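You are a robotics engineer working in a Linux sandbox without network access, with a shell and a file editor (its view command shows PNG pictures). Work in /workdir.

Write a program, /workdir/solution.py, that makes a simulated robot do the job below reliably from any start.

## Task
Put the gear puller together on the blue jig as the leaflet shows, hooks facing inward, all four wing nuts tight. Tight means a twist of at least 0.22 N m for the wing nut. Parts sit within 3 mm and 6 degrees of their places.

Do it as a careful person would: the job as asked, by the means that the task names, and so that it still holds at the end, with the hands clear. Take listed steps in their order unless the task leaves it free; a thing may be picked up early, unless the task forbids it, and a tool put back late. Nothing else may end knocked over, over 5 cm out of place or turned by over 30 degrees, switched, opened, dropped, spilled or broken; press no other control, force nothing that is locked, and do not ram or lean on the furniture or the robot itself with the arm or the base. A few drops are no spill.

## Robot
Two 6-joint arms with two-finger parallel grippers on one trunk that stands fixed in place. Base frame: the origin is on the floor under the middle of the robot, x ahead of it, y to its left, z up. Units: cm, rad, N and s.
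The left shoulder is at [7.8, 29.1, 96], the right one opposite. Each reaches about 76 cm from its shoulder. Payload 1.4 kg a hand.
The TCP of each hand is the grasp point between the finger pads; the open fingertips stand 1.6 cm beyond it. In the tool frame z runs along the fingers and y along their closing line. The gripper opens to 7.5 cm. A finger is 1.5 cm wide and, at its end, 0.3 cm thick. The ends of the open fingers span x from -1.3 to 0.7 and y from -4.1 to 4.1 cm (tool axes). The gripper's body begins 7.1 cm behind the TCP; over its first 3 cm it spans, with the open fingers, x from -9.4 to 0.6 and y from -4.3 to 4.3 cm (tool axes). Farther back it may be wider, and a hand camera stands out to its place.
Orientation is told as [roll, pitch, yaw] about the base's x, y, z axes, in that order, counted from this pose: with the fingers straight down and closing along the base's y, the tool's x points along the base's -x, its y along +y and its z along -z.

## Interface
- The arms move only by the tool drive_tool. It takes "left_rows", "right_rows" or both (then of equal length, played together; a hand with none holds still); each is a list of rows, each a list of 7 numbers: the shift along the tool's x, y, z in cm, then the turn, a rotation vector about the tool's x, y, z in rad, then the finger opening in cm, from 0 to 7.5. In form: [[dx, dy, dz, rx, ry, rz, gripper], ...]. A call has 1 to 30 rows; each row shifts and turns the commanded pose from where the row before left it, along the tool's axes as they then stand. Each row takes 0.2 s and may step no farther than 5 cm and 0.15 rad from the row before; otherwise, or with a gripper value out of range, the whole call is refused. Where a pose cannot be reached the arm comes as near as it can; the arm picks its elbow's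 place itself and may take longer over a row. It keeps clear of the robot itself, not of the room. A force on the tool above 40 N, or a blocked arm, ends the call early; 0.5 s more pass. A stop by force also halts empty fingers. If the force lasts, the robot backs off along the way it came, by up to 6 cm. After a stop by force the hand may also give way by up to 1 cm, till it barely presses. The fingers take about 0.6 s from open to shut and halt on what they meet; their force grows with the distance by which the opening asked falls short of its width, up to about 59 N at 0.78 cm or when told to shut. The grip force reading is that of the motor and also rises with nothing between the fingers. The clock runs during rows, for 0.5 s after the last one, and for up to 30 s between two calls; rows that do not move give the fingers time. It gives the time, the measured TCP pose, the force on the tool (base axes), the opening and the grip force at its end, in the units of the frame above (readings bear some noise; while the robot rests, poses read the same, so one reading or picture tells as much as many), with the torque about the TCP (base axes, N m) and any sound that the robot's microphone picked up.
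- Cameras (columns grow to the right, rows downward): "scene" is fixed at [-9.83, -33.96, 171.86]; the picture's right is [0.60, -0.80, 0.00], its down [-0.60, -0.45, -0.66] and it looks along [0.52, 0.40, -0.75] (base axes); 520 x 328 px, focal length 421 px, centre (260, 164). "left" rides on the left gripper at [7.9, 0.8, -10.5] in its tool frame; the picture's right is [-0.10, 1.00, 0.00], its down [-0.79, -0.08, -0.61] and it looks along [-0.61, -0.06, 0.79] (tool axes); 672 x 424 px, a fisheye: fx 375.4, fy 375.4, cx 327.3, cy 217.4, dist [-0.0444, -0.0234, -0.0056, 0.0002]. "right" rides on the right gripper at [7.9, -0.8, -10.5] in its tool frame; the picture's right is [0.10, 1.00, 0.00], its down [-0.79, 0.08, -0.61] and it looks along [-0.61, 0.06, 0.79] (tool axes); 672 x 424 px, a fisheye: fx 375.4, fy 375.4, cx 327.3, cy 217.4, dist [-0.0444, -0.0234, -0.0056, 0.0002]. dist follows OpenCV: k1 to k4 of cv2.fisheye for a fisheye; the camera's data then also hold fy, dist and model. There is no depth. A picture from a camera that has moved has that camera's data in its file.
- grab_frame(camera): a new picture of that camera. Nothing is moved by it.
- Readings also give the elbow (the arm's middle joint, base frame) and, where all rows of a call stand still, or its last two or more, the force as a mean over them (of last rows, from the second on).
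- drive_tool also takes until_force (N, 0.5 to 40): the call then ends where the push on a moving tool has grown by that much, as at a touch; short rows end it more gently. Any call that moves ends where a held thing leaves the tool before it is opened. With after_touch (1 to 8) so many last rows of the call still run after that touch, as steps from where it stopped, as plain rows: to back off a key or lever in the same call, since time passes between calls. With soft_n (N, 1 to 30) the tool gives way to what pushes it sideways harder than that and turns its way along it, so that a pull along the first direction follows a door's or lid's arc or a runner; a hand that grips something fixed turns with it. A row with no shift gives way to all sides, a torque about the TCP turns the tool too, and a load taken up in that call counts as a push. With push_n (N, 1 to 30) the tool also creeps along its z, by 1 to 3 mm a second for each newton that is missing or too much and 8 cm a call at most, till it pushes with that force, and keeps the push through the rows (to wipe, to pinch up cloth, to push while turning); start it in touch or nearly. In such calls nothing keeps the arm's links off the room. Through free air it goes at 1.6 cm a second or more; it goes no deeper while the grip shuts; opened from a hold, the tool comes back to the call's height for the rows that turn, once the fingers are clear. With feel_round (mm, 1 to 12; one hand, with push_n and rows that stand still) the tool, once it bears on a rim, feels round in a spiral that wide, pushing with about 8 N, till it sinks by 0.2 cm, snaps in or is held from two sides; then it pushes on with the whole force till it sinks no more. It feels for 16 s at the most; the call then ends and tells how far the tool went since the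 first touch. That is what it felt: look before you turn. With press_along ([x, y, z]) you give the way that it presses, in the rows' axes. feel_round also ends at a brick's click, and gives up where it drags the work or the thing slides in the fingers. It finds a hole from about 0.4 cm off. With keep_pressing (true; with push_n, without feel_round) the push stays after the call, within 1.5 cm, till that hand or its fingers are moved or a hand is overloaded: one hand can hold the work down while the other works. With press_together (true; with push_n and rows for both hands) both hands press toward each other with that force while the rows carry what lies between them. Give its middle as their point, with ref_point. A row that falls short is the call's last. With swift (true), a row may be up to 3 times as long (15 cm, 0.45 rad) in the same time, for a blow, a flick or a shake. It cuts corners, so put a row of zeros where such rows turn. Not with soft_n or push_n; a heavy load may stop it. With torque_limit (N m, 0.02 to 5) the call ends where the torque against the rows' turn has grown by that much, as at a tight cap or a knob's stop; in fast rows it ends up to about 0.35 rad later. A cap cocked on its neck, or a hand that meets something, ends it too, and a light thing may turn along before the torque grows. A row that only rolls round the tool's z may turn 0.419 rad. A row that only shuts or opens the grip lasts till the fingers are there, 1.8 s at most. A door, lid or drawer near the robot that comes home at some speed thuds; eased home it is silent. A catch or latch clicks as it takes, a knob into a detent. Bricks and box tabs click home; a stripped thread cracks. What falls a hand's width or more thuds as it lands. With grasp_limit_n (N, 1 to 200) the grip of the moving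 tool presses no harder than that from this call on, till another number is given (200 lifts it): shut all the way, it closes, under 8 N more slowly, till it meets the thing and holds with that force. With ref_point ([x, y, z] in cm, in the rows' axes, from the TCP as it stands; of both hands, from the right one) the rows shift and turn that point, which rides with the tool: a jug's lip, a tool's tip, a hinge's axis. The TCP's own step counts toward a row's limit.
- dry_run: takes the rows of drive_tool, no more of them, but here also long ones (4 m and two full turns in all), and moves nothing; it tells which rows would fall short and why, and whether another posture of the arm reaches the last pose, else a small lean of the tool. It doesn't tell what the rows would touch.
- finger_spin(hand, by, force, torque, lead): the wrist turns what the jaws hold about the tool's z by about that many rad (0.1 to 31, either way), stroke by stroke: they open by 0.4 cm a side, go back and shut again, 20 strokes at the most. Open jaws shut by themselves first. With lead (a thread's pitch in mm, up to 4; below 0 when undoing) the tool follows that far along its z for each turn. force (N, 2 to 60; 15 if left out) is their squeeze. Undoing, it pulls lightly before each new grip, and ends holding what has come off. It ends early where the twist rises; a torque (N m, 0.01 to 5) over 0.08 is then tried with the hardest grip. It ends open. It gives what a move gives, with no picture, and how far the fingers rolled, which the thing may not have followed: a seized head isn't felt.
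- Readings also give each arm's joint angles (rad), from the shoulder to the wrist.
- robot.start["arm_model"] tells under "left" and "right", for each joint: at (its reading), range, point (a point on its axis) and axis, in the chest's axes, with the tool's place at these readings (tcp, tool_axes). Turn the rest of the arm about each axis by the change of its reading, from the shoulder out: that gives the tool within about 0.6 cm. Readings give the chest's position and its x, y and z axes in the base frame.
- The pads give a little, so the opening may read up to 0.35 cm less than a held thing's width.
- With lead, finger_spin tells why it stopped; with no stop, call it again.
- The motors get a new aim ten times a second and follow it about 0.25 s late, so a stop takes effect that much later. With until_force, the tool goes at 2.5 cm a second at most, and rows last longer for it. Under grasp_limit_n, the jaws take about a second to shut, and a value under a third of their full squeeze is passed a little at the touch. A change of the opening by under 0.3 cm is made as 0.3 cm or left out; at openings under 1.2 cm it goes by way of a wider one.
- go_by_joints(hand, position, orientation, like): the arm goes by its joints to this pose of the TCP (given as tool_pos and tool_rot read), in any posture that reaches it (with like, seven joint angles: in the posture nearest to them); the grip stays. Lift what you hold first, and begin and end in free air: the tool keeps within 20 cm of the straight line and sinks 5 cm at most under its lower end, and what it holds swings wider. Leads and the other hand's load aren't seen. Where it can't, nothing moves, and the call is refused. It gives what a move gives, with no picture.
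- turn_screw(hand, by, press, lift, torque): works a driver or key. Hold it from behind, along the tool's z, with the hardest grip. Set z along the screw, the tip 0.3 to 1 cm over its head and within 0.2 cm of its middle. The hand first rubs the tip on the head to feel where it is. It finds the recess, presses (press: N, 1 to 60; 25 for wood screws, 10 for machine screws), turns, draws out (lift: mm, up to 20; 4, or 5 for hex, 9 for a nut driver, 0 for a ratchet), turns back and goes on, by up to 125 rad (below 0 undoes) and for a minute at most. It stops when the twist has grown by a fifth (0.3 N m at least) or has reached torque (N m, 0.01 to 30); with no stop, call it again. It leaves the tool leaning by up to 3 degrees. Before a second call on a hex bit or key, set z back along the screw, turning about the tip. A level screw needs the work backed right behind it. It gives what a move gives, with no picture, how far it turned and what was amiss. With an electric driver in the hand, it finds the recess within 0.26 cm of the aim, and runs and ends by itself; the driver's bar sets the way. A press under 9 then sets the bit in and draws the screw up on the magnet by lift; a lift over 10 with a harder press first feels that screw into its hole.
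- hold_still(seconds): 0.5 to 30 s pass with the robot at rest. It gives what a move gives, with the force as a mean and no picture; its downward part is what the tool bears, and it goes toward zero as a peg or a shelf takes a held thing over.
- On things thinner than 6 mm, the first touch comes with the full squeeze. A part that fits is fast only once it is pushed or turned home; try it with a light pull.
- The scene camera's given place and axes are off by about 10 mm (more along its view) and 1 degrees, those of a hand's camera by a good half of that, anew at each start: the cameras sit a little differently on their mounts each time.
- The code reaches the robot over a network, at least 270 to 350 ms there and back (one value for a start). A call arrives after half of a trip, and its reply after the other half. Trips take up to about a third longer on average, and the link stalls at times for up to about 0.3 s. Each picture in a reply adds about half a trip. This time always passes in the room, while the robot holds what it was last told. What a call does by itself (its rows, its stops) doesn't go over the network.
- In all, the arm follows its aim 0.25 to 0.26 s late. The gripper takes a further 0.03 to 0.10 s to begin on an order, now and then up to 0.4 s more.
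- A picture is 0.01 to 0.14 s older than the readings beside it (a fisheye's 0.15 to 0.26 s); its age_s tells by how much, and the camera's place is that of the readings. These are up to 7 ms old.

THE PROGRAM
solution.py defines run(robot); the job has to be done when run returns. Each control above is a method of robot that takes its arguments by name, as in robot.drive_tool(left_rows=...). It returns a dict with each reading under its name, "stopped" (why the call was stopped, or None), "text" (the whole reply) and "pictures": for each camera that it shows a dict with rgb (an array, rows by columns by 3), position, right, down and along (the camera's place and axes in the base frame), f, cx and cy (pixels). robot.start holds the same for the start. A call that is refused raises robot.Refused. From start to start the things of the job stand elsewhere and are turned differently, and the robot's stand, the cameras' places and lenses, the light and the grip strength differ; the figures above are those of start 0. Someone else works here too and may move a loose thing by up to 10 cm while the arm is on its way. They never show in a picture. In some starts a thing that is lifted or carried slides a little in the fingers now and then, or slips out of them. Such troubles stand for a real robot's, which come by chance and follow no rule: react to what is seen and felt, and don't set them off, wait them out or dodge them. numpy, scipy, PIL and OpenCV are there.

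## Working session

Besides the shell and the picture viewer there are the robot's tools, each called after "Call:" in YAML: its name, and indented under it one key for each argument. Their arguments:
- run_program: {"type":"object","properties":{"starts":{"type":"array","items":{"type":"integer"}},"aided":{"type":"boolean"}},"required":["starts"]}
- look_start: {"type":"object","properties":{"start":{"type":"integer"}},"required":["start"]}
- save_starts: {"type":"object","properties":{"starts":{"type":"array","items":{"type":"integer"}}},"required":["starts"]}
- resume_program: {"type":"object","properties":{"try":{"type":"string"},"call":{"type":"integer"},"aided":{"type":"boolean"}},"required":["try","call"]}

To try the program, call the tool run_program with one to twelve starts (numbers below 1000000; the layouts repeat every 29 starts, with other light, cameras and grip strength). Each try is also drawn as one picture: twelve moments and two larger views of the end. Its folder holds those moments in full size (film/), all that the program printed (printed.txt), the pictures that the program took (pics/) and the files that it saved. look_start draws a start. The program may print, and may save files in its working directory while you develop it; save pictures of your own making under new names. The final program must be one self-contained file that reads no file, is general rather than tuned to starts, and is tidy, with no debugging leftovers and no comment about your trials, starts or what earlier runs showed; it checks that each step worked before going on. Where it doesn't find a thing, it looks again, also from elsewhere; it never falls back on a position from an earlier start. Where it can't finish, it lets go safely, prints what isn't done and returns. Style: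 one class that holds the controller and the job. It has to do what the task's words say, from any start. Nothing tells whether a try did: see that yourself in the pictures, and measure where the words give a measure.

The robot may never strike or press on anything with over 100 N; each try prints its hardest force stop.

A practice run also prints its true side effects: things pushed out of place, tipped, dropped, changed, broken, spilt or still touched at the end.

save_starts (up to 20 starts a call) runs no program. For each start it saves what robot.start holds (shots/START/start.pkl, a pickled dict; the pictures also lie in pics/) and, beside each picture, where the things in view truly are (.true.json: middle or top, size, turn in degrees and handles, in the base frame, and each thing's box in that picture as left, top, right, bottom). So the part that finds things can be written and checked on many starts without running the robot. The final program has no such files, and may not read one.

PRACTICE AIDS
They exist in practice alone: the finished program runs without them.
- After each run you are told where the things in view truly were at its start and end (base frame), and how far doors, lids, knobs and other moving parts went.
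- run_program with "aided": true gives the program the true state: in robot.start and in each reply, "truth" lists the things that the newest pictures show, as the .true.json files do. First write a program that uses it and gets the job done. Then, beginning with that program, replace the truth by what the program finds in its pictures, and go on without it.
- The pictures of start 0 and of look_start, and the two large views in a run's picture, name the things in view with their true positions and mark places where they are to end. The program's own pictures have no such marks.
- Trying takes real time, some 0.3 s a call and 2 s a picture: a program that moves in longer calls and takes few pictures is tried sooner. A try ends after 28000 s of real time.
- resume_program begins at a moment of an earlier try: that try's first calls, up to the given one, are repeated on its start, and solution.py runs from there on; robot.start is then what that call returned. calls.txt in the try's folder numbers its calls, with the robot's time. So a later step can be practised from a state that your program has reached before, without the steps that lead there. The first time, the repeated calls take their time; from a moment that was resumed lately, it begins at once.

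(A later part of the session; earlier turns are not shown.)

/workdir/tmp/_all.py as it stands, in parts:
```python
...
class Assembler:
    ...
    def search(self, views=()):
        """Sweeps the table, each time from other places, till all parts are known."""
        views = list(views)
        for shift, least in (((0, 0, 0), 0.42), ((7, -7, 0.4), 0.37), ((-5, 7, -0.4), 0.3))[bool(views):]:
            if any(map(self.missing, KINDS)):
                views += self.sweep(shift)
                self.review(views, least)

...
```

```bash
cd /workdir; cat src/d_ctl.py; cat dev/e13.py dev/build.sh dev/hooks.py dev/full.py dev/st.py
```

```text
class Failed(Exception):
    """A step of the job can't be done."""


class Assembler:
    """The controller and the job."""

    def __init__(self, robot):
        self.robot, self.now = robot, robot.start
        self.arms = [make_arm(name, robot.start) for name in ('left', 'right')]
        self.jig = Item(kind='jig', shape=jig_shape(), pose=None)
        self.seats = seats()
        self.fixtures, self.parts, self.sightings, self.active = [self.jig], [], [], None
        self.stand = [(level(0, 0, TABLE - 10), np.array([200, 200, 10])), (level(0, 0, 81.5), np.array([15.5, 42.5, 1.7]))]
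        self.stand += [(level(*arm.foot[:2], 90), np.array([4.5, 4.5, 8])) for arm in self.arms]
        self.boxes, self.leaflet, self.top, self.heights = self.stand, None, None, None
        self.landmark, self.setbacks, self.chance = self.jig.shape, [], np.random.default_rng(0)

    # ------------------------------------------------------------ moving

    def joints(self, arm):
        """The joint readings, made finer with the reading of the tool's place."""
        coarse = np.array(self.now[arm.name + '_joint angles'])[JOINTS]
        slope = jacobian(arm, coarse)[:3]
        off = self.now[arm.name + '_tool_pos'] - forward(arm, coarse, False)[0][:3, 3]
        return coarse + slope.T @ np.linalg.solve(slope @ slope.T + 1200 * np.eye(3), off)

    def stance(self, arm):
        """The joint readings less the play in the gears."""
        joints = self.joints(arm)
        return joints - PLAY * np.clip((arm.aim - joints) / (0.8 * FRICTION - 1.6 * PLAY), -1, 1)

    def tool(self, arm):
        return tool_at(arm, self.stance(arm))

    def opening(self, arm):
        return self.now[arm.name + '_opening']

    def anchor(self, arm, aim=None):
        """Makes the commanded pose known, by commanding an aim or else the present joints outright."""
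        arm.aim = self.joints(arm) if aim is None else aim
        pose = forward(arm, arm.aim, False)[0]
        angles = Rotation.from_matrix(pose[:3, :3] @ DOWN).as_euler('xyz')
        with suppress(self.robot.Refused):
            self.now = self.robot.go_by_joints(hand=arm.name, position=pose[:3, 3].tolist(), orientation=angles.tolist(),
                                               like=np.insert(arm.aim, 2, 0).tolist())

    def rows(self, arm, aims, grips, pace):
        """Rows that lead through joint aims, split where a step is too long, and the aim after each."""
        rows, passed = [], []
        aim, pose = arm.aim, forward(arm, arm.aim, False)[0]
        for goal, grip in zip(aims, grips):
            count = 1
            while True:
                stops = [aim + (goal - aim) * k / count for k in range(1, count + 1)]
                poses = [pose] + [forward(arm, stop, False)[0] for stop in stops]
                steps = np.array([gap(a, b) for a, b in zip(poses, poses[1:])])
                size = max(np.linalg.norm(steps[:, :3], axis=1).max() / pace, np.linalg.norm(steps[:, 3:], axis=1).max() / 0.147)
                if size <= 1:
                    break
                count = max(count + 1, int(count * size))
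            rows += [[*step.tolist(), float(grip)] for step in steps]
            passed += stops
            aim, pose = goal, poses[-1]
        return rows, passed

    def drive(self, arm, aims, grips=None, pace=4.9, **options):
        """Plays joint aims, a row or more for each.  Returns False where a limit on the torque ended it."""
        aims = np.clip(aims, arm.limits[:, 0] + 0.01, arm.limits[:, 1] - 0.01)
        rows, passed = self.rows(arm, aims, np.broadcast_to(arm.grip if grips is None else grips, len(aims)), pace)
        for first in range(0, len(rows), 30):
            self.now = self.robot.drive_tool(**{arm.name + '_rows': rows[first:first + 30]}, **options)
            arm.aim, arm.grip = passed[first:first + 30][-1], rows[first:first + 30][-1][6]
            stopped = self.now['stopped'] or any('out of reach' in key for key in self.now)
            if stopped:
                self.anchor(arm)
            if arm.held is not None and abs(self.opening(arm) - arm.held.width) > 0.35:
                raise Failed(f'a {arm.held.kind} slipped')
            if stopped and 'torque_limit' in options:
                return False
            sagging = arm.held is not None and 'blocked' in str(stopped) and np.abs(aims[-1] - arm.aim).max() < 0.1
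            if sagging:
                break
            if stopped:
                raise Failed('the arm was stopped')
        return True

    def slack(self, arm, joints):
        """The aim that leaves the joints where they are, in the middle of their friction."""
        if arm.held is None:
            return joints + arm.sag
        middle = carry(tool_at(arm, joints) @ arm.held.grip, KINDS[arm.held.kind].middle)
        return joints + arm.sag + jacobian(arm, joints, middle)[2] * 0.0981 * KINDS[arm.held.kind].mass / STIFFNESS

    def friction(self, arm, joints):
        """By how much each joint trails its aim: the shoulder the more, the farther the arm reaches."""
        tool, points, _ = forward(arm, joints)
        return arm.friction + np.eye(6)[1] * 5e-4 * (np.hypot(*((points[3] + tool[:3, 3]) / 2 - points[1])[:2]) - 40)

    def go(self, arm, stops, learn=True, **options):
        """Pulls the joints through stances against their friction, and learns how far they trail."""
        stops, start = np.array(stops), self.stance(arm)
        ways = np.clip(np.diff(stops, axis=0, prepend=[start]) / 0.0015, -1, 1)
        aims = [self.slack(arm, stop) + self.friction(arm, stop) * way for stop, way in zip(stops, ways)]
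        self.drive(arm, aims + aims[-1:], **options)
        stance = self.stance(arm)
        if learn and np.abs(stops[-1] - stance).max() < 0.025:
            moved = (np.abs(ways[-1]) > 0.99) & ((stance - start) * ways[-1] > 0.004)
            miss = np.clip(stops[-1] - stance, -0.012, 0.012) * moved
            arm.sag = np.clip(arm.sag + (0, 0.2, 0.2, 0.15, 0.1, 0.05) * miss, -0.016, 0.012)
            arm.friction = np.clip(arm.friction + 0.08 * miss * ways[-1], 0.6 * FRICTION, 1.5 * FRICTION)

    def line(self, arm, *goals, pace=1.5, **options):
        """Moves the tool straight from pose to pose."""
        stops = []
        for start, goal in zip([self.tool(arm), *goals], goals):
            way = gap(start, goal)
            count = int(max(np.linalg.norm(way[:3]) / pace, np.linalg.norm(way[3:]) / 0.14)) + 1
            stops += [solve(arm, start @ nudge(way * (k + 1) / count), 0.02) for k in range(count)]
        if stops[-1] is None:
            raise Failed('a pose is out of reach')
        self.go(arm, [stop for stop in stops if stop is not None], **options)

    def lift(self, arm, height, **options):
        """Raises the tool straight up, as far as the arm can."""
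        tool = self.tool(arm)
        goals = (frame(Z * rise) @ tool for rise in np.linspace(0, height, int(height / 1.4) + 2)[1:])
        if goals := list(takewhile(lambda goal: solve(arm, goal, 0.02) is not None, goals)):
            self.line(arm, *goals, **options)

    def reach(self, arm, goal, sideways, upward, turned=0.03, tries=3, point=Z):
        """Closes in on a tool pose with the fewest, finest joints.  Gives the miss of a point on the tool, in tolerances."""
        within = np.array([sideways, sideways, upward, turned, turned, turned])
        for attempt in range(tries + 1):
            stance = self.stance(arm)
            tool = tool_at(arm, stance)
            miss = np.r_[carry(goal, point) - carry(tool, point), rotvec(goal[:3, :3] @ tool[:3, :3].T)] / within
            if np.abs(miss).max() < 1 or attempt == tries:
                return np.abs(miss).max()
            slope = jacobian(arm, stance, carry(tool, point)) / within[:, None]
            noise = np.sum((slope * SCATTER) ** 2, 0)
            options = []
            for used in np.array(list(product((0, 1), repeat=6)))[1:]:
                step = np.linalg.solve((slope * used).T @ (slope * used) + 30 * np.eye(6), (slope * used).T @ miss)
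                options.append((np.sum((slope @ step - miss) ** 2) + noise @ used, step))
            self.go(arm, [stance + min(options, key=lambda option: option[0])[1]])

    def set_grip(self, arm, opening, force=200):
        self.drive(arm, [self.slack(arm, self.stance(arm))] * 3, [arm.grip, opening, opening], grasp_limit_n=force)

    # ------------------------------------------------------------ keeping clear

    def surroundings(self, without=()):
        """The points of all things that stand about."""
        held = [arm.held for arm in self.arms]
        return np.vstack([np.zeros(3)] + [carry(thing.pose, thing.shape.cloud) for thing in self.fixtures + self.parts
                                          if thing.pose is not None and thing not in without and thing not in held])

    def box_gap(self, points, radii=0):
        """How far sets of points are from the big surfaces."""
        gaps = []
        for pose, half in self.boxes:
            over = np.abs(carry(inverse(pose), points)) - half
            gaps.append((np.linalg.norm(np.maximum(over, 0), axis=-1) + np.minimum(over.max(-1), 0) - radii).min(-1))
        return np.min(gaps, 0)

    def clearance(self, tool, cloud, width, opening):
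        """How far the hand is from everything else."""
        points = hand_points(tool, opening)
        near = cloud[(cloud[:, 2] > np.min(points[:, 2] - HAND[:, 3]) - 3) & (np.abs(cloud[:, :2] - tool[:2, 3]).max(1) < 17)]
        return hand_gap(carry(inverse(tool), near), width, opening).min(initial=min(self.box_gap(points, HAND[:, 3]), 3))

    def headroom(self, arm, joints, cloud, tree, opening):
        """How far the hand and its load are from everything else."""
        tool = tool_at(arm, joints)
        room = min(self.clearance(tool, cloud, min(opening, arm.grip), max(opening, self.opening(arm))), body_gap(arm, joints[None])[0])
        if arm.held is not None:
            load = carry(tool @ arm.held.grip, thin(arm.held.shape.cloud, 1.0))
            room = min(room, tree.query(load, distance_upper_bound=3)[0].min(), self.box_gap(load))
        return room

    def travel(self, arm, goal, opening=None):
        """Goes to joints by the simplest way that keeps clear of everything."""
        if goal is None:
            raise Failed('a pose is out of reach')
        if self.active is not arm:
            self.park(self.active)
            self.anchor(arm)
            self.active = arm
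        opening = arm.grip if opening is None else opening
        start, cloud = self.stance(arm), self.surroundings()
        tree, up = cKDTree(cloud), np.array([0, -0.12, 0, 0, 0, 0])
        ends = [min(self.headroom(arm, joints, cloud, tree, opening) - 0.1, 2.5) for joints in (start, goal)]
        tucked = [np.array([joints[0], 0.25, 1.6, 1.15, 1.57, joints[5]]) for joints in (start, goal)]
        best = None
        for via in ([], [start + up], [goal + up], [start + up, goal + up], [start + up, tucked[0], goal + up],
                    [start + up, tucked[1], goal + up], [start + up, *tucked, goal + up], [*tucked]):
            stops, path = [start, *via, goal], []
            for a, b in zip(stops, stops[1:]):
                count = int(np.abs(b - a) @ (50, 50, 30, 20, 20, 12) / 3) + 1
                path += [a + (b - a) * (k + 1) / count for k in range(count)]
            run = np.cumsum(np.linalg.norm(np.diff([tool_at(arm, q)[:3, 3] for q in [start, *path]], axis=0), axis=1))
            wanted = np.minimum(np.minimum(ends[0] + 0.25 * run, ends[1] + 0.25 * (run[-1] - run)), 2.5)
            lack = max(need - self.headroom(arm, q, cloud, tree, opening) for q, need in zip(path, wanted))
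            if best is None or lack < best[0] - 0.2:
                best = lack, stops[1:]
            if lack <= 0:
                break
        stops = []
        for before, stop in zip([start, *best[1]], best[1]):
            stops += [before + (stop - before) * 0.03, stop - (stop - before) * 0.08, stop]
        self.go(arm, stops, grips=opening)

    def hover(self, arm, poses, opening=None):
        """Goes to the first of some tool poses that is well in reach, or else just in reach, ready for fine work."""
        found = (solve(arm, pose, margin) for margin, pose in product((0.12, 0.02), poses))
        self.travel(arm, next((joints for joints in found if joints is not None), None), opening)
        self.anchor(arm, arm.aim)

    def park(self, arm):
        if arm is not None:
            self.travel(arm, PARKED)

    # ------------------------------------------------------------ seeing

    def camera(self, arm, joints):
        return tool_at(arm, joints) @ arm.mount @ nudge(arm.error[6:12])

    def look(self, arm):
        picture = self.robot.grab_frame(camera=arm.name)['pictures'][arm.name]
        return self.view_of(arm, picture, self.stance(arm), self.opening(arm))

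    def view_of(self, arm, picture, joints, opening):
        """A hand camera's picture, with the hand and its load masked out."""
        view = make_view(picture, self.camera(arm, joints))
        view.arm, view.joints, view.opening, view.tool = arm, joints, opening, tool_at(arm, joints)
        view.whole = view.usable.copy()
        blocks = [np.array(list(product((0.6, -4), (-5.6, 5.6), (-6.5, -9))))]
        for side in (1, -1):
            corners = finger_corners(opening, side)
            blocks += [corners[k:k + 2].reshape(-1, 3) for k in range(len(corners) - 1)]
        for block in blocks:
            paint(view.usable, view, carry(view.tool, block), 0, 3)
        if arm.white is None:
            black = np.median(colours(view)[cv2.erode(view.whole - view.usable, disc(14)) > 0], axis=0) + 2
            arm.white = black.mean() / black
        view.white = arm.white
        return view
LIMIT=14
def run(robot):
    j=load(robot,'/workdir/runs/036_start138/state_s16.pkl'); j.robot.n=702
    try:
        nut=[p for p in j.parts if p.seat is None and p.pose[0,3]>65][0]
        nut.pose=pickle.load(open('/workdir/tmp/nut138.pkl','rb')); nut.merit=0.35
        for a in j.arms: a.grip=7.5
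        j.active=j.arms[1]; j.anchor(j.active)
        seat=j.seats[16]
        suits=j.suits; j.suits=lambda part,seat: suits(part,seat) and not (part.pose[0,3]<25 and part.pose[1,3]<-35)
        nut.pose=pickle.load(open('/workdir/tmp/nut138a.pkl','rb')); nut.sway=0.2; nut.merit=0.5
        for p in j.parts:
            if p.seat is None: say('part',p.kind,p.pose[:3,3].round(1),p.pose[2,:3],p.merit)
        j.tighten=lambda nut: setattr(nut.seat,'tight',True)
        j.fill(seat)
        say('END',j.now['time_s'])
    except Exception: say(traceback.format_exc()); print('crashed')
    finally: j.save()
#!/bin/bash
# usage: build.sh [experiment.py]
cd /workdir
if [ -n "$1" ]; then cat src/[a-y]_*.py dev/hooks.py dev/aid.py $1 > solution.py; else cat src/*.py > solution.py; fi
python3 -m py_compile solution.py && wc -l solution.py


import pickle, time
cv2.setNumThreads(1)
np.set_printoptions(precision=2, suppress=True, linewidth=200)
T_START=time.time(); LIMIT=60
class Spy:
    def __init__(s, robot):
        s.r=robot; s.start=robot.start; s.Refused=robot.Refused; s.log=[]; s.n=0; s.job=None; s.last=robot.start
    def __getattr__(s, name):
        f=getattr(s.r,name)
        def call(**k):
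            if time.time()-T_START>LIMIT*60: raise TimeoutError('dev limit')
            r=f(**k); s.n+=1; s.last=r
            if r.get('stopped') or any('out of reach' in key for key in r): say('!!',s.n,name,r.get('stopped'),[r[t] for t in r if 'out of reach' in t])
            snd=[l for l in r['text'].split('\n') if 'sound' in l or 'hear' in l or 'micro' in l]
            if snd: say('!! sound',s.n,snd)
            return r
        return call
import builtins,sys,traceback
def say(*a):
    with open('log.txt','a') as f: builtins.print(*a,file=f)
def fmt(x):
    if isinstance(x,np.ndarray) and x.shape==(6,): return '[%5.1f %5.1f %5.1f |%5.1f %5.1f %5.1f]'%(*x[:3]*10,*np.degrees(x[3:]))
    if isinstance(x,np.ndarray) and x.shape==(3,): return '[%5.1f %5.1f %5.1f]'%(*x*10,)
    if isinstance(x,float): return '%.2f'%x
    return str(x)
class Dev(Assembler):
    def note(s,*a):
        say(s.robot.n,*map(fmt,a))
        if s.log and s.log[-1]['kind']=='pic' and 'tag' not in s.log[-1]: s.log[-1]['tag']=a[0]
    def __init__(s, robot):
        spy=Spy(robot); super().__init__(spy); s.log=[]; s.t0=time.time()
    def look(s, arm, *a, **k):
        v=super().look(arm,*a,**k); r=s.robot.last; pic=dict(r['pictures'][arm.name])
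        pic['rgb']=cv2.imencode('.jpg',pic['rgb'],[cv2.IMWRITE_JPEG_QUALITY,97,cv2.IMWRITE_JPEG_SAMPLING_FACTOR,cv2.IMWRITE_JPEG_SAMPLING_FACTOR_444])[1]
        v.n=s.robot.n
        s.log.append(dict(kind='pic',n=s.robot.n,h=arm.name,pic=pic,truth=r.get('truth'),t=s.now['time_s'],q=v.joints,aim=arm.aim.copy(),op=v.opening,pose=v.pose.copy(),error=arm.error.copy(),
            white=arm.white,jig=s.jig.pose,parts=[(p.kind,p.pose,p.grip if p is arm.held else None,p.seat is not None) for p in s.parts]))
        return v
    def drive(s, arm, aims, *a, **k):
        q0=s.joints(arm); ok=super().drive(arm,aims,*a,**k)
        s.log.append(dict(kind='move',n=s.robot.n,h=arm.name,q0=q0,aim=arm.aim.copy(),q=s.joints(arm),t=s.now['time_s'],F=s.now[arm.name+'_ft_force'],M=s.now[arm.name+'_moment'],op=s.opening(arm),ff=s.now[arm.name+'_finger_force']))
        return ok
    def save(s):
        st={k:v for k,v in s.robot.start.items()}
        pickle.dump(dict(start=st,log=s.log),open('log.pkl','wb'))
LIMIT=85
class Full(Dev):
    def fill(s,seat):
        k=s.seats.index(seat); dump(s,f's{k}'); s.save(); say('######## seat',k,seat.kind,'t',s.now['time_s'],'cpu',round(time.process_time()),'real',round((time.time()-T_START)/60,1))
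        super().fill(seat)
    def get_ready(s):
        super().get_ready()
        for p in s.parts: say('part',p.kind,p.pose[:3,3].round(1),'up',fmt(float(p.pose[2,2])),'merit',fmt(p.merit))
def run(robot):
    j=Full(robot)
    try: j.work(); say('END',j.now['time_s'],'cpu',time.process_time(),'real',round((time.time()-T_START)/60,1))
    except Exception: say(traceback.format_exc()); print('crashed')
    finally: j.save()
exec(open('/workdir/dev/data.py').read())
say=print
class Dev(Assembler):
    def note(s,*a): pass
Spy=lambda r:r
exec(open('/workdir/dev/aid.py').read())
def state(run,st):
    D=loadrun(run); j=load(Item(start=D['start']),f'/workdir/runs/{run}/state_{st}.pkl'); return j
def ang(T): return round(np.degrees(np.arcsin(-T[2,0])))
```

```bash
cd /workdir; cat src/e_see.py src/e_sur.py
```

```text
    # ------------------------------------------------------------ finding the things

    def best_views(self, views, point, count):
        """The nearest views that show a point, from different sides."""
        chosen = []
        around = point + np.vstack([np.eye(3), -np.eye(3)]) * 1.2
        shown = [sample(view.usable, pixels_of(view, around), cv2.INTER_NEAREST).mean() for view in views]
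        for k in np.argsort([np.linalg.norm(view.pose[:3, 3] - point) + 60 * (1 - part) for view, part in zip(views, shown)]):
            sight = unit(views[k].pose[:3, 3] - point)
            if shown[k] > 0.3 and len(chosen) < count and all(sight @ unit(view.pose[:3, 3] - point) < 0.99 for view in chosen):
                chosen.append(views[k])
        return chosen

    def chart(self, views):
        """Finds the table's top, the leaflet and the boards."""
        shade = floor_plan(views, TABLE, tint)
        shade = np.clip(shade - np.median(shade[inside(self.jig.pose, (40, 110))]), 0.03, 0.2)
        edge = best_line((np.roll(shade, 2, 0) - np.roll(shade, -2, 0)) * inside(self.jig.pose @ frame(-24 * X), (16, 110)))
        foot = best_patch((np.roll(shade, -3, 0) - np.roll(shade, 3, 0)) * inside(self.jig.pose @ frame(22 * X), (19, 80)) * 6, (2.4, 42), TABLE)[0]
        self.leaflet = foot @ frame(axes=turn(0.3 * Y)) @ frame((4, 0, 13))
        self.boxes = self.stand + [(self.leaflet, np.array([4, 21.2, 15]))]
        self.top = ((CELLS - edge[:2, 3]) @ edge[:2, 0] > 0.5) & inside(self.jig.pose, (68, 119)) & ~inside(foot @ frame(10 * X), (21, 42.6))
        pale = floor_plan(views, BOARD, paleness)
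        wood = self.top & ~inside(self.jig.pose, np.add(JIG_SIZE, 1))
        pale = np.clip((pale - np.median(pale[wood])) / 0.06, -0.5, 1.5) * wood
        found = []
        for _ in BOARDS:
            start = best_patch(pale, BOARD_SIZE, BOARD)[0]
            pale[inside(start, BOARD_SIZE)] = 0
            near = self.best_views(views, start[:3, 3], 5)
            found.append({kind: max((board_fit(near, shape, start @ spin) for spin in spins(2)), key=lambda fit: fit.match)
                          for kind, shape in BOARDS.items()})
        found.sort(key=lambda fits: fits['board'].match - fits['rack'].match)
        self.fixtures[1:] = [Item(kind=kind, shape=shape, pose=fits[kind].pose) for (kind, shape), fits in zip(BOARDS.items(), found)]
        self.note('boards', [[round(fit.match, 2) for fit in fits.values()] for fits in found])
        self.heights = np.full(CELLS.shape[:2], TABLE)
        for fixture in self.fixtures:
            size, height = (JIG_SIZE, PLATE) if fixture is self.jig else (BOARD_SIZE, BOARD)
            pose = level(*fixture.pose[:2, 3], height, heading(fixture.pose))
            self.boxes.append((pose @ frame(-Z), np.r_[size, 2] / 2))
            self.heights[inside(pose, size)] = height
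            points = carry(pose, fixture.shape.cloud)
            np.maximum.at(self.heights, cell_of(points), points[:, 2])

    def lay(self, part, play=0.3):
        """Corrects the pose of a part that seems to lie over, under or aslant the ground, within some play."""
        floor = ndimage.minimum_filter(self.heights, 6)[cell_of(carry(part.pose, part.shape.cloud))]
        up = max((part.pose[:3, :3] @ rest[2] for rest in KINDS[part.kind].rests), key=lambda up: up[2])
        flat = np.ptp(floor) < 0.05 and up[2] > 1 - play / 30 and part.kind != 'yoke'
        pose = frame(middle_of(part), turn(np.cross(up, Z) * flat)) @ frame(-middle_of(part)) @ part.pose
        if (rise := np.max(floor - carry(pose, part.shape.cloud)[:, 2])) > -play and (flat or rise > 0):
            part.pose = frame(Z * (rise if flat else min(rise, 0.3))) @ pose

    def strangeness(self, view, test):
        """How surely each pixel shows something that a colour test tells from the wood under it, and how much it counts."""
        shade, cue, light = (cv2.GaussianBlur(measure(colours(view)), (0, 0), 0.6) for measure in (tint, test, brightness))
        pixels = np.moveaxis(np.indices(shade.shape)[::-1], 0, -1)
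        low = ground(view, pixels, TABLE)
        high = low + (view.pose[:3, 3] - low) * (PLATE - TABLE) / (view.pose[2, 3] - TABLE)
        plate = inside(self.jig.pose, np.add(JIG_SIZE, -0.5), high)
        wood = self.top[cell_of(low)] & ~inside(self.jig.pose, np.add(JIG_SIZE, 0.6), high) & ~inside(self.jig.pose, np.add(JIG_SIZE, 0.6), low)
        tops, rims = (np.any([inside(board.pose, np.add(BOARD_SIZE, more), places) for board in self.fixtures[1:] for places in heights], 0)
                      for more, heights in ((-0.8, [high]), (0.8, [low, high])))
        plain = wood & (view.usable > 0) & (shade < -0.15) & (shade > -0.75)
        on_table = (cue - usual(cue, plain & ~rims) - 0.05) / 0.1
        cloud, shaded = self.surroundings(), np.full(self.top.shape, test is not tint, np.uint8)
        shaded[cell_of(cloud[cloud[:, 2] > PLATE + 0.2])] = 1
        dark = (usual(light, plain & tops) - light - 0.45) / 0.3 * (cv2.dilate(shaded, disc(5))[cell_of(high)] == 0)
        on_board = np.maximum((cue - usual(cue, plain & tops) - 0.08) / 0.1, dark)
        on_plate, red = (0.42 - shade) / 0.2 if test is tint else (cue - 0.2) / 0.15, (-0.8 - shade) / 0.2
        value = np.select([plate, tops, rims], [on_plate, on_board, np.minimum(on_table, on_board)], on_table)
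        if test is tint:
            value, counts, known = np.maximum(value, red), plate | wood, [self.jig] + self.parts
        else:
            value, counts, known = np.minimum(value, 1 - red), (plate | wood) & (tops | ~rims), self.fixtures[1:] + self.rivals()
        verdict = np.dstack([np.clip(value, 0, 1), view.usable * counts]).astype(np.float32)
        paint(verdict, view, carry(self.leaflet, list(product((-4.3, 0), (-21.2, -7, 7, 21.2), (-13, 0, 15)))), (0, 0), 2)
        for thing in known:
            self.explain(view, verdict, thing)
        return verdict

    def rivals(self):
        """The known parts that may be taken for a lost washer, which can also lie on the mounted ones."""
        return [part for part in self.parts if part.seat is None or part.kind == 'washer']

    def explain(self, view, verdict, thing):
        for part in thing.shape.prisms[thing in self.fixtures:]:
            paint(verdict, view, carry(thing.pose, part.corners), (0, 0), 2)

    def guesses(self, kind, seed, views, verdicts):
        """The poses in which a part, resting at a seed point, best fills what is strange there, and how far each may lean."""
        shape, chance, count = KINDS[kind].shape, np.random.default_rng(0), 120
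        size = np.ptp(shape.cloud, axis=0).max()
        step, corner = 0.15 + size / 60, np.r_[seed - 0.8 * size - 0.5, TABLE]
        grid = np.moveaxis(np.indices(np.ceil(np.array([1.6 * size + 1, 1.6 * size + 1, 7.5]) / step).astype(int)), 0, -1)
        volume = gather(views, verdicts, grid * step + corner, 0.15)
        points = thin(shape.cloud, 0.35 + size / 25)
        middle, floor, found = points.mean(0), ndimage.minimum_filter(self.heights, 2), []
        uneven = np.ptp(self.heights[np.linalg.norm(CELLS - seed, axis=-1) < 0.6 * size]) > 0.3
        for rest, sway in product(KINDS[kind].rests, [KINDS[kind].sway] if kind == 'yoke' else [0, KINDS[kind].sway][:1 + uneven]):
            states = np.c_[np.tile(seed, (12, 1)), np.arange(12) * np.pi / 6, np.zeros((12, 2))]
            noise = np.array([0, 0, 0.2, sway, sway * min(1, 6 / size)])
            for shrink in (1, 1, 0.6, 0.4, 0.25, 0.15):
                tried = (states[:, None] + chance.normal(size=(12, count, 5)) * noise * shrink * (np.arange(count) > 0)[:, None]).reshape(-1, 5)
                axes = Rotation.from_euler('ZYX', tried[:, 2:]).as_matrix() @ rest
                world = (points - middle) @ axes.transpose(0, 2, 1)
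                if not noise[0]:
                    tried[:, :2] -= world[np.arange(len(tried)), chance.integers(len(points), size=len(tried)), :2]
                    noise[:2] = 0.25 + size / 25
                world[..., :2] += tried[:, None, :2]
                rise = np.max(floor[cell_of(world)] - world[..., 2], 1)
                world[..., 2] += rise[:, None]
                fill = ndimage.map_coordinates(volume, np.moveaxis((world - corner) / step, -1, 0), order=1).mean(1)
                best = np.arange(12) * count + fill.reshape(12, count).argmax(1)
                states = tried[best]
            poses = []
            for k in best[np.argsort(-fill[best])]:
                pose = frame((*tried[k, :2], rise[k]), axes[k]) @ frame(-middle)
                if len(poses) < 2 and all(likeness(kind, pose, other) > 0.08 * size for other in poses):
                    poses.append(pose)
                    found.append((fill[k], pose, sway))
        least = max(0.75 * max(fill for fill, _, _ in found), 0.4 if size > 6 else 0.3)
        return [(pose, sway) for fill, pose, sway in found if fill > least]

    def silhouette(self, views, verdicts, shape, pose):
        """The share of a shape's silhouettes that is strange, and that part's mean area less the rest's."""
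        strange, whole, shown = 0, 1e-6, 1e-6
        for view, verdict in zip(views, verdicts):
            mask = np.zeros(view.usable.shape, np.uint8)
            for part in shape.prisms:
                paint(mask, view, carry(pose, part.corners), 1)
            value, weight = verdict[cv2.erode(mask, np.ones((2, 2), np.uint8)) > 0].T
            area = (np.linalg.norm(view.pose[:3, 3] - pose[:3, 3]) / view.lens.f) ** 2
            strange, whole, shown = strange + value @ weight * area, whole + weight.sum() * area, shown + weight.sum() / max(len(weight), 1)
        return strange / whole, (strange - 0.5 * (whole - strange)) / shown

    def identify(self, kinds, seed, views, verdicts):
        """The part that best accounts for something strange at a seed point."""
        def some(point, count):
            chosen = self.best_views(views, point, count)
            return chosen, [verdicts[views.index(view)] for view in chosen]

        def rate(kind, pose, sway, turns=None):
            shape, pivot, lean = KINDS[kind].shape, carry(pose, KINDS[kind].middle), 0.01 + 0.5 * sway
            near, spread = some(pivot, 4), np.array([0.3, 0.3, 0.1 + lean, lean, lean, 0.3])
            if turns is None:
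                fit = settle(near[0], shape, pose, frame(pivot), spread, others, (8, 6, 5, 4, 3, 2.5, 2.5) if shape.radius > 5 else (4, 3, 3, 2.5, 2.5))
            else:
                fit = refit(near[0], shape, pose, pivot, spread, others, 7.5, turns / shape.radius)
            share, area = self.silhouette(*near, shape, fit.pose)
            return Item(kind=kind, pose=fit.pose, sway=sway, merit=fit.match * min(share + 0.35, 1.3 * area, 1),
                        rank=fit.match ** 1.5 * max(area, 0.2) ** 0.5 * (0.85 if sway else 1))

        wide, others = some(np.r_[seed, self.heights[cell_of(seed)] + 1], 7), self.others(views[0], None)
        fits = []
        for kind in kinds if len(wide[0]) > 1 else ():
            rough = [rate(kind, pose, sway) for pose, sway in self.guesses(kind, seed, *wide)]
            best = max(rough, key=lambda fit: fit.rank, default=None)
            fits += [best, rate(kind, best.pose, best.sway, np.arange(-2, 3) * 0.4)] if best and best.merit > 0.15 else []
        self.note('identify', seed.round(1), ['%s%s t%d m%.2f r%.2f' % (fit.kind, '*' * (fit.sway > 0), np.degrees(np.arccos(fit.pose[2, 2])), fit.merit, fit.rank) for fit in fits])
        return max(fits, key=lambda fit: fit.rank, default=None)

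    def missing(self, kind):
        return KINDS[kind].count - sum(part.kind == kind for part in self.parts)

    def find_parts(self, views, least=0.3):
        """Finds the parts that are not yet known: on the rack, then anywhere, the big ones first."""
        def add(found):
            apart = (np.linalg.norm((carry(part.pose, part.shape.cloud) - middle_of(found)) * (1, 1, 0.3), axis=1).min()
                     for part in (self.rivals() if found.kind == 'washer' else self.parts))
            if self.missing(found.kind) and min(apart, default=1) > 0.7:
                self.parts.append(Item(kind=found.kind, shape=KINDS[found.kind].shape, pose=found.pose, sway=found.sway, grip=None, seat=None,
                                       merit=found.merit))
                for view, verdict in zip(views, verdicts):
                    self.explain(view, verdict, self.parts[-1])

        verdicts, used = [], None
        for kind, slot in SLOTS:
            pose = self.fixtures[1].pose @ slot
            if self.missing(kind) and all(np.linalg.norm(part.pose[:3, 3] - pose[:3, 3]) > 1.5 for part in self.parts):
                fit = settle(self.best_views(views, pose[:3, 3], 4), KINDS[kind].shape, pose, pose, np.array([0.2, 0.2, 0.05, 0.01, 0.01, 0.03]),
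                             self.others(views[0], None), (4, 3, 2.5))
                self.note('slot', kind, fit.match)
                if fit.match > 0.45:
                    add(Item(kind=kind, pose=fit.pose, sway=0, merit=fit.match))
        for kinds, area, test in ((['yoke'], 6, tint), (['jaw', 'link'], 9, tint), (['bolt', 'nut'], 0.6, tint), (['washer'], 1, yellowness)):
            if not any(map(self.missing, kinds)):
                continue
            if test is not used:
                verdicts[:], used = [self.strangeness(view, test) for view in views], test
            if kinds == ['yoke']:
                plan = floor_plan(views, TABLE + 2.5, lambda rgb: tint(rgb) < -0.9) * self.top
            else:
                plan = np.max([gather(views, verdicts, np.dstack([CELLS, self.heights + rise]), 0.15) for rise in (0.4, 1.2)], 0)
            plan = cv2.GaussianBlur(plan, (0, 0), area ** 0.5)
            peaks, fits = np.argwhere((plan == ndimage.maximum_filter(plan, 5)) & (plan > 0.25)), []
            for peak in peaks[np.argsort(-plan[tuple(peaks.T)])][:48]:
                seed, sought = CELLS[tuple(peak)], [kind for kind in kinds if self.missing(kind)]
                if sought and all(np.linalg.norm(carry(fit.pose, KINDS[fit.kind].shape.cloud)[:, :2] - seed, axis=1).min() > 0.9 for fit in fits):
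                    fit = self.identify(sought, seed, views, verdicts)
                    fits += [fit] if fit and fit.merit > least else []
                    if fit and fit.merit > 0.62:
                        add(fit)
            for fit in sorted(fits, key=lambda fit: -fit.merit):
                add(fit)

    def picture_from(self, arm, joints):
        """Takes a picture from a stance; gives none if the arm can't get there."""
        with suppress(Failed):
            self.travel(arm, joints, 7.5)
            return [self.look(arm)]
        return []

    def sweep(self, shift):
        """Takes pictures of the whole table top, each arm on its side."""
        views = []
        for arm, rows in zip(self.arms[::-1], ((-50, -35, -20, -5), (0, 15, 30, 45))):
            spots = []
            for number, y in enumerate(rows):
                for x in (-17, 0, 16)[::1 if number % 2 else -1]:
                    way = (carry(self.jig.pose, (x + shift[0], y + shift[1], 0)) - arm.foot) * (1, 1, 0)
                    spot = arm.foot * (1, 1, 0) + unit(way) * np.clip(np.linalg.norm(way), 20, 56) + Z * PLATE
                    if all(np.linalg.norm(spot - other) > 8 for other in spots):
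                        views += self.picture_from(arm, next(self.viewpoints(arm, spot, (30, 35, 26), (shift[2],), (0.1, -0.1, 0.3, -0.3, 0.5)), None))
                        spots.append(spot)
        return views

    def inspect(self, point, distances=(22, 26, 30, 35)):
        """Takes pictures of a place from up to three sides, with the arm that sees it best."""
        sides = (((0.8, 0.5), (0.3, 0.1, 0.5, -0.2)), ((0,), (-0.3, -0.1, 0.1, 0.3, 0.5)), ((-0.8, -0.5), (0.3, 0.1, 0.5, -0.2)))
        around, mounted = point + np.c_[ring(1, corners=12), np.zeros(12)], [(part.shape, part.pose) for part in self.parts if part.seat]
        options = []
        for arm in self.arms:
            stances = [joints for side in sides for joints in islice(self.viewpoints(arm, point, distances, *side), 1)]
            shown = sum(1.2 - hidden(around, self.camera(arm, joints)[:3, 3], mounted).mean() for joints in stances)
            options.append((np.linalg.norm(point - arm.foot) - 8 * (arm is self.active) - 15 * shown, arm, stances))
        _, arm, stances = min(options, key=lambda option: option[0])
        return [view for joints in stances for view in self.picture_from(arm, joints)]

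    def review(self, views, least=0.45):
        """Forgets the loose parts that these views don't confirm, and finds all that are missing, with a closer look at unclear ones."""
        for part in list(self.parts):
            near = self.best_views(views, middle_of(part), 3)
            if part.seat is None and len(near) > 1 and np.linalg.norm(near[0].pose[:3, 3] - middle_of(part)) < 40:
                fit = settle(near, part.shape, part.pose, frame(middle_of(part)), np.array([0.15, 0.15, 0.05, 0.01, 0.01, 0.05]), self.others(near[0], part))
                self.note('review', part.kind, fit.match)
                if fit.match < min(0.42, 0.75 * part.merit):
                    self.parts.remove(part)
        known = list(self.parts)
        self.find_parts(views)
        if unclear := [part for part in self.parts if part not in known and part.merit < (0.5 if abs(part.pose[2, 2]) > 0.9 else 0.62)]:
            for part in unclear:
                views += self.inspect(middle_of(part), (19, 22, 26, 30, 35))
            self.parts = [part for part in self.parts if part not in unclear]
            self.find_parts(views, least)

    def search(self, views=()):
        """Sweeps the table, each time from other places, till all parts are known."""
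        views = list(views)
        for shift, least in (((0, 0, 0), 0.42), ((7, -7, 0.4), 0.37), ((-5, 7, -0.4), 0.3))[bool(views):]:
            if any(map(self.missing, KINDS)):
                views += self.sweep(shift)
                self.review(views, least)

    def get_ready(self):
        """Finds the jig, calibrates both arms on it, and finds everything else."""
        views = self.find_jig()
        self.boxes = self.stand + [(self.jig.pose @ frame((17, 0, -1), turn(Y * 0.25)) @ frame((2, 0, 14)), np.array([2, 29, 14]))]
        for arm in self.arms:
            self.learn_arm(arm)
        views += self.sweep((0, 0, 0))
        self.sharpen(views)
        self.chart(views)
        self.review(views, 0.37)
        self.search(views)

    def seek(self, part, places):
        """Looks for a part that isn't where it was thought to be: round the likely places first, then everywhere."""
        self.parts.remove(part)
        views = []
        for distances, place in product(((22, 26, 30, 35), (36, 32, 28)), places):
            if self.missing(part.kind):
                views += self.inspect(place, distances)
                self.review(views)
        self.search()
```

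```bash
cd /workdir; cat > tmp/js.py <<'E'
import glob,re,numpy as np
for f in sorted(glob.glob('runs/03[2456]_*/log.txt')+glob.glob('runs/040_*/log.txt')):
    cur=None; L=open(f).read().split('\n')
    for i,l in enumerate(L):
        if '=== move' in l: cur=l if ' jaw jaw ' in l and 'True' in l else None; seq=[]
        if cur and re.search(r' (aimed|tap|shaken|sunk) ',l):
            v=[float(x) for x in re.findall(r'-?\d+\.\d',l)]
            seq.append((l.split()[1],v[0]+100*np.radians(v[5]),v[2],v[2]-100*np.radians(v[3])))
        if cur and 'verdict' in l and seq:
            bad='trouble' in L[i+1]
            k=max(n for n,s in enumerate(seq) if s[0]=='aimed')
            print(f[5:18],cur.split()[-2],'BAD' if bad else 'ok ',' '.join('%s %.1f/%.1f/%.1f'%(s[0][:2],*s[1:]) for s in seq[k:][-4:])); cur=None
E
python3 tmp/js.py
```

```text
035_start100/ 1.75 ok  ai -1.4/33.5/33.2 ta -3.1/16.2/13.9 su 0.2/-0.9/-2.1
035_start100/ 1.75 ok  ai -2.4/32.7/32.2 ta -2.8/21.8/19.5 su -3.0/1.7/0.3
035_start101/ 1.75 ok  ai 1.2/31.2/32.1 ta -2.2/16.5/17.2 su 0.6/0.5/1.4
035_start101/ 1.75 ok  ai -0.5/33.2/33.0 ta -0.6/24.6/23.0 sh -1.3/22.1/20.7 su -2.1/1.5/1.0
035_start103/ 1.75 ok  ai 1.1/33.4/33.1 ta -3.6/21.3/20.1 su -0.0/-1.0/-2.0
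035_start103/ 1.75 ok  ai 0.3/31.8/32.3 ta -1.5/26.4/26.2 sh -3.1/23.6/22.4 su -3.1/1.6/1.4
035_start89/l 1.75 ok  ai 0.1/33.1/34.0 ta -1.8/21.1/22.0 su -0.1/0.0/-0.9
035_start89/l 1.75 ok  ai 1.2/32.8/33.5 ta -1.8/23.7/23.5 su 0.6/1.2/1.4
035_start90/l 1.75 ok  ai 0.5/30.7/29.1 ta -2.3/17.8/15.5 su -0.4/0.4/1.8
035_start90/l 1.75 ok  ai -0.6/30.3/30.6 ta -2.3/23.6/23.8 su -2.1/0.9/1.2
035_start92/l 1.75 ok  ai 1.5/30.9/30.7 ta -2.8/14.7/14.5 su -0.1/-1.1/-0.6
035_start92/l 1.75 ok  ai -0.3/31.8/31.6 ta -2.2/18.2/15.9 su -0.6/-0.2/-0.7
035_start93/l 1.75 ok  ai -0.7/29.8/30.0 ta -2.3/15.9/18.2 su -1.4/1.1/3.2
035_start93/l 1.75 ok  ai -0.0/32.7/32.9 ta -3.9/19.1/17.5 su -2.0/0.5/0.2
035_start94/l 1.75 ok  ai -0.0/28.7/28.9 ta -4.1/19.6/19.3 su -0.4/-0.9/1.0
035_start94/l 1.75 ok  ta -1.3/26.9/27.4 sh -2.6/24.6/24.9 ta -3.0/23.2/23.9 su -1.9/1.6/3.2
035_start95/l 0.85 ok  ai 2.1/31.9/31.7 ta -0.1/25.8/25.8 sh -7.2/9.2/9.9 ta -6.1/16.8/18.4
035_start95/l 1.75 ok  ai 1.4/32.3/32.5 ta -2.9/22.2/21.5 su -0.7/1.1/2.1
035_start98/l 1.75 ok  ai -0.3/33.3/33.6 ta -2.3/22.5/22.5 su 0.2/-0.3/1.3
035_start98/l 1.75 ok  ta -1.2/25.6/25.1 sh -2.3/24.6/23.9 ta -2.1/24.4/23.4 su -0.6/1.9/1.9
035_start99/l 1.75 ok  ai 0.3/33.5/33.2 ta -2.1/21.2/21.0 su -0.3/0.3/0.6
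035_start99/l 1.75 ok  ai -0.9/31.1/31.3 ta -2.2/24.5/24.7 su -0.9/1.5/2.2
036_start117/ 1.75 ok  ai -1.6/32.9/32.9 ta -3.2/17.0/15.8 su 0.3/-0.3/-1.0
036_start117/ 1.75 ok  ai -1.0/30.7/29.8 ta -0.5/24.4/23.0 su -0.4/2.0/1.3
036_start120/ 1.75 ok  ai -0.3/29.9/29.6 ta -2.6/21.1/20.8 su 0.5/-0.1/0.6
036_start120/ 1.75 ok  ai -0.2/31.7/32.2 ta -0.8/25.1/25.6 sh -1.5/23.9/24.1 su -1.6/0.9/1.6
036_start133/ 1.75 BAD ai -1.0/30.7/30.5 ta -0.2/19.0/16.6 su 0.2/1.4/1.2
036_start133/ 1.75 ok  ai 0.9/31.5/31.5 ta -1.7/22.6/20.9 su -3.9/2.9/1.7 su -1.9/2.2/1.7
036_start136/ 1.75 ok  ai -0.5/31.1/31.1 ta -3.1/24.1/23.8 su -0.5/1.4/1.9
036_start136/ 1.75 ok  ai -2.0/33.5/33.7 ta -2.4/25.9/26.1 sh -3.4/24.1/23.9 su -3.6/-0.2/-0.0
036_start137/ 1.75 ok  ai 0.9/30.4/29.7 ta -1.5/24.6/23.4 sh -1.9/23.2/21.3 su 0.1/-2.0/-3.0
036_start137/ 1.75 ok  ai -0.3/30.8/30.3 ta -2.6/24.7/23.7 sh -2.9/24.2/23.9 su -1.3/-0.1/0.2
036_start138/ 1.75 ok  ai 0.1/31.9/32.1 ta -1.4/21.4/22.3 su -0.3/-1.6/-0.4
036_start138/ 1.75 ok  ai 0.5/32.0/31.7 ta -0.7/23.0/21.1 su 0.2/2.4/1.2 su -0.1/2.1/1.1
036_start139/ 1.75 ok  ai -0.9/31.9/32.4 ta -1.8/21.6/21.3 su -0.4/-0.2/-0.2
036_start139/ 1.75 ok  ta -0.1/26.6/26.3 sh -2.1/24.4/24.2 su -0.6/3.5/4.5 su -0.2/2.6/4.2
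036_start140/ 1.75 ok  ta -1.0/29.4/30.3 sh 0.5/29.2/30.1 ta -2.2/17.5/20.8 su -0.2/-0.8/1.5
036_start140/ 1.75 ok  ta 0.1/24.8/23.1 sh -2.3/22.1/20.7 su -1.4/2.4/1.5 su -1.9/1.6/1.1
036_start141/ 1.94 ok  ai 0.7/33.3/32.8 ta -4.9/12.4/12.2 su -3.7/5.7/5.9 su -3.8/5.6/5.9
036_start141/ 1.75 ok  ai 2.6/31.5/30.6 ta -1.8/17.7/15.4 su -0.0/0.5/0.2
036_start142/ 1.75 ok  ai -1.3/32.3/31.4 ta -2.4/21.5/18.5 su -1.7/0.9/-1.0
036_start142/ 1.75 ok  ai 2.5/30.2/30.4 ta -1.5/23.3/23.5 su -0.3/0.7/1.0
036_start143/ 1.75 ok  ai -1.6/30.6/31.5 ta -3.4/18.2/18.5 su 0.1/-1.3/-0.1
036_start143/ 1.75 ok  ai 1.9/31.8/32.0 ta -2.5/23.3/23.5 su -0.3/2.2/2.5 su -0.6/2.3/2.6
036_start144/ 1.75 ok  ai -2.3/33.0/32.3 ta -1.1/22.4/21.5 su -2.4/-1.8/-2.1
036_start144/ 1.75 ok  ai 1.9/34.3/34.8 ta -1.7/22.6/20.9 su -0.5/0.9/0.0
040_start145/ 1.75 ok  ai -0.7/29.1/28.8 ta -4.6/18.2/17.2 su -1.0/0.5/-0.0
040_start145/ 1.75 ok  ai 0.1/33.0/33.5 ta -2.6/23.8/23.6 su -0.4/1.2/1.5
040_start147/ 1.75 ok  ai -0.9/29.9/29.0 ta -1.8/22.5/23.7 su -0.8/0.2/1.2
040_start147/ 1.75 ok  ai 0.4/31.3/31.6 ta -2.9/19.0/17.8 su 0.6/0.7/0.5
040_start148/ 1.75 ok  ai 1.2/30.8/31.3 ta -3.8/19.8/18.4 su -2.6/-0.4/0.1
040_start148/ 1.75 ok  ai 1.0/31.2/31.4 ta -2.2/22.2/20.6 su -0.4/0.6/0.3
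040_start149/ 1.75 ok  ai 1.9/33.2/32.3 ta -3.1/23.9/23.2 su -1.4/-0.4/-0.7
040_start149/ 1.75 ok  ta -1.0/24.8/24.8 sh -3.5/24.3/24.1 su -1.5/2.2/2.4 su -1.4/1.7/2.4
040_start153/ 0.85 BAD ai -3.1/31.6/33.0 ta -4.4/14.3/19.0 su -4.6/1.9/8.5
040_start155/ 1.94 ok  ai -1.2/31.0/31.0 ta -1.7/15.5/16.4 su -0.2/-0.9/-0.2
040_start155/ 1.75 ok  ai -0.6/31.1/31.1 ta -2.5/19.1/18.2 su -0.8/1.3/3.0
040_start158/ 1.75 ok  ai -0.3/29.1/28.4 ta -1.6/21.7/19.8 su -1.5/-0.8/-1.7
040_start158/ 1.75 ok  ai 1.3/30.3/28.4 ta -0.4/23.2/20.4 su -1.3/3.0/0.9 su -0.5/1.8/0.4
040_start164/ 1.75 ok  ai -0.0/32.4/32.9 ta -2.8/19.1/19.4 su -0.8/-0.9/-0.4
040_start164/ 1.75 ok  ai 0.4/30.6/30.8 ta -1.2/24.4/25.3 su -0.8/2.8/4.4 su 0.1/2.5/4.6
040_start167/ 1.75 BAD ai 0.1/32.9/33.2 ta -3.1/15.9/16.8 su -3.7/7.5/9.2 su -3.8/6.9/9.0
040_start167/ 1.75 ok  ai 0.4/31.9/33.1 ta -1.5/22.4/25.2 su -1.7/-1.2/1.4
040_start167/ 1.75 ok  ai -0.3/33.3/33.1 ta -0.6/23.5/22.6 su -1.7/1.0/0.7
040_start168/ 1.75 ok  ai 0.2/33.3/33.3 ta -2.0/18.8/18.6 su 1.5/-0.1/-0.3
040_start168/ 1.75 ok  sh -1.3/25.8/24.9 ta -1.8/26.7/26.5 sh -3.1/24.1/23.6 su -1.6/1.2/1.2
040_start170/ 0.85 BAD ai 1.4/30.5/30.5 ta -2.7/22.8/24.2 su -2.6/3.3/4.3 su -1.0/3.8/4.7
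040_start170/ 1.94 ok  ai -3.2/31.5/33.6 ta -3.3/15.3/17.6 su -0.5/0.6/1.3
040_start170/ 1.75 ok  ai -2.4/26.8/26.1 ta -0.3/18.2/15.9 su -0.6/0.1/-0.6
040_start172/ 1.75 ok  ai 1.0/29.7/29.5 ta -1.7/20.4/20.1 su 1.2/-0.4/1.2
040_start172/ 1.75 ok  ai 0.8/30.4/29.5 ta -1.8/24.2/23.3 su -1.5/0.7/0.7
```

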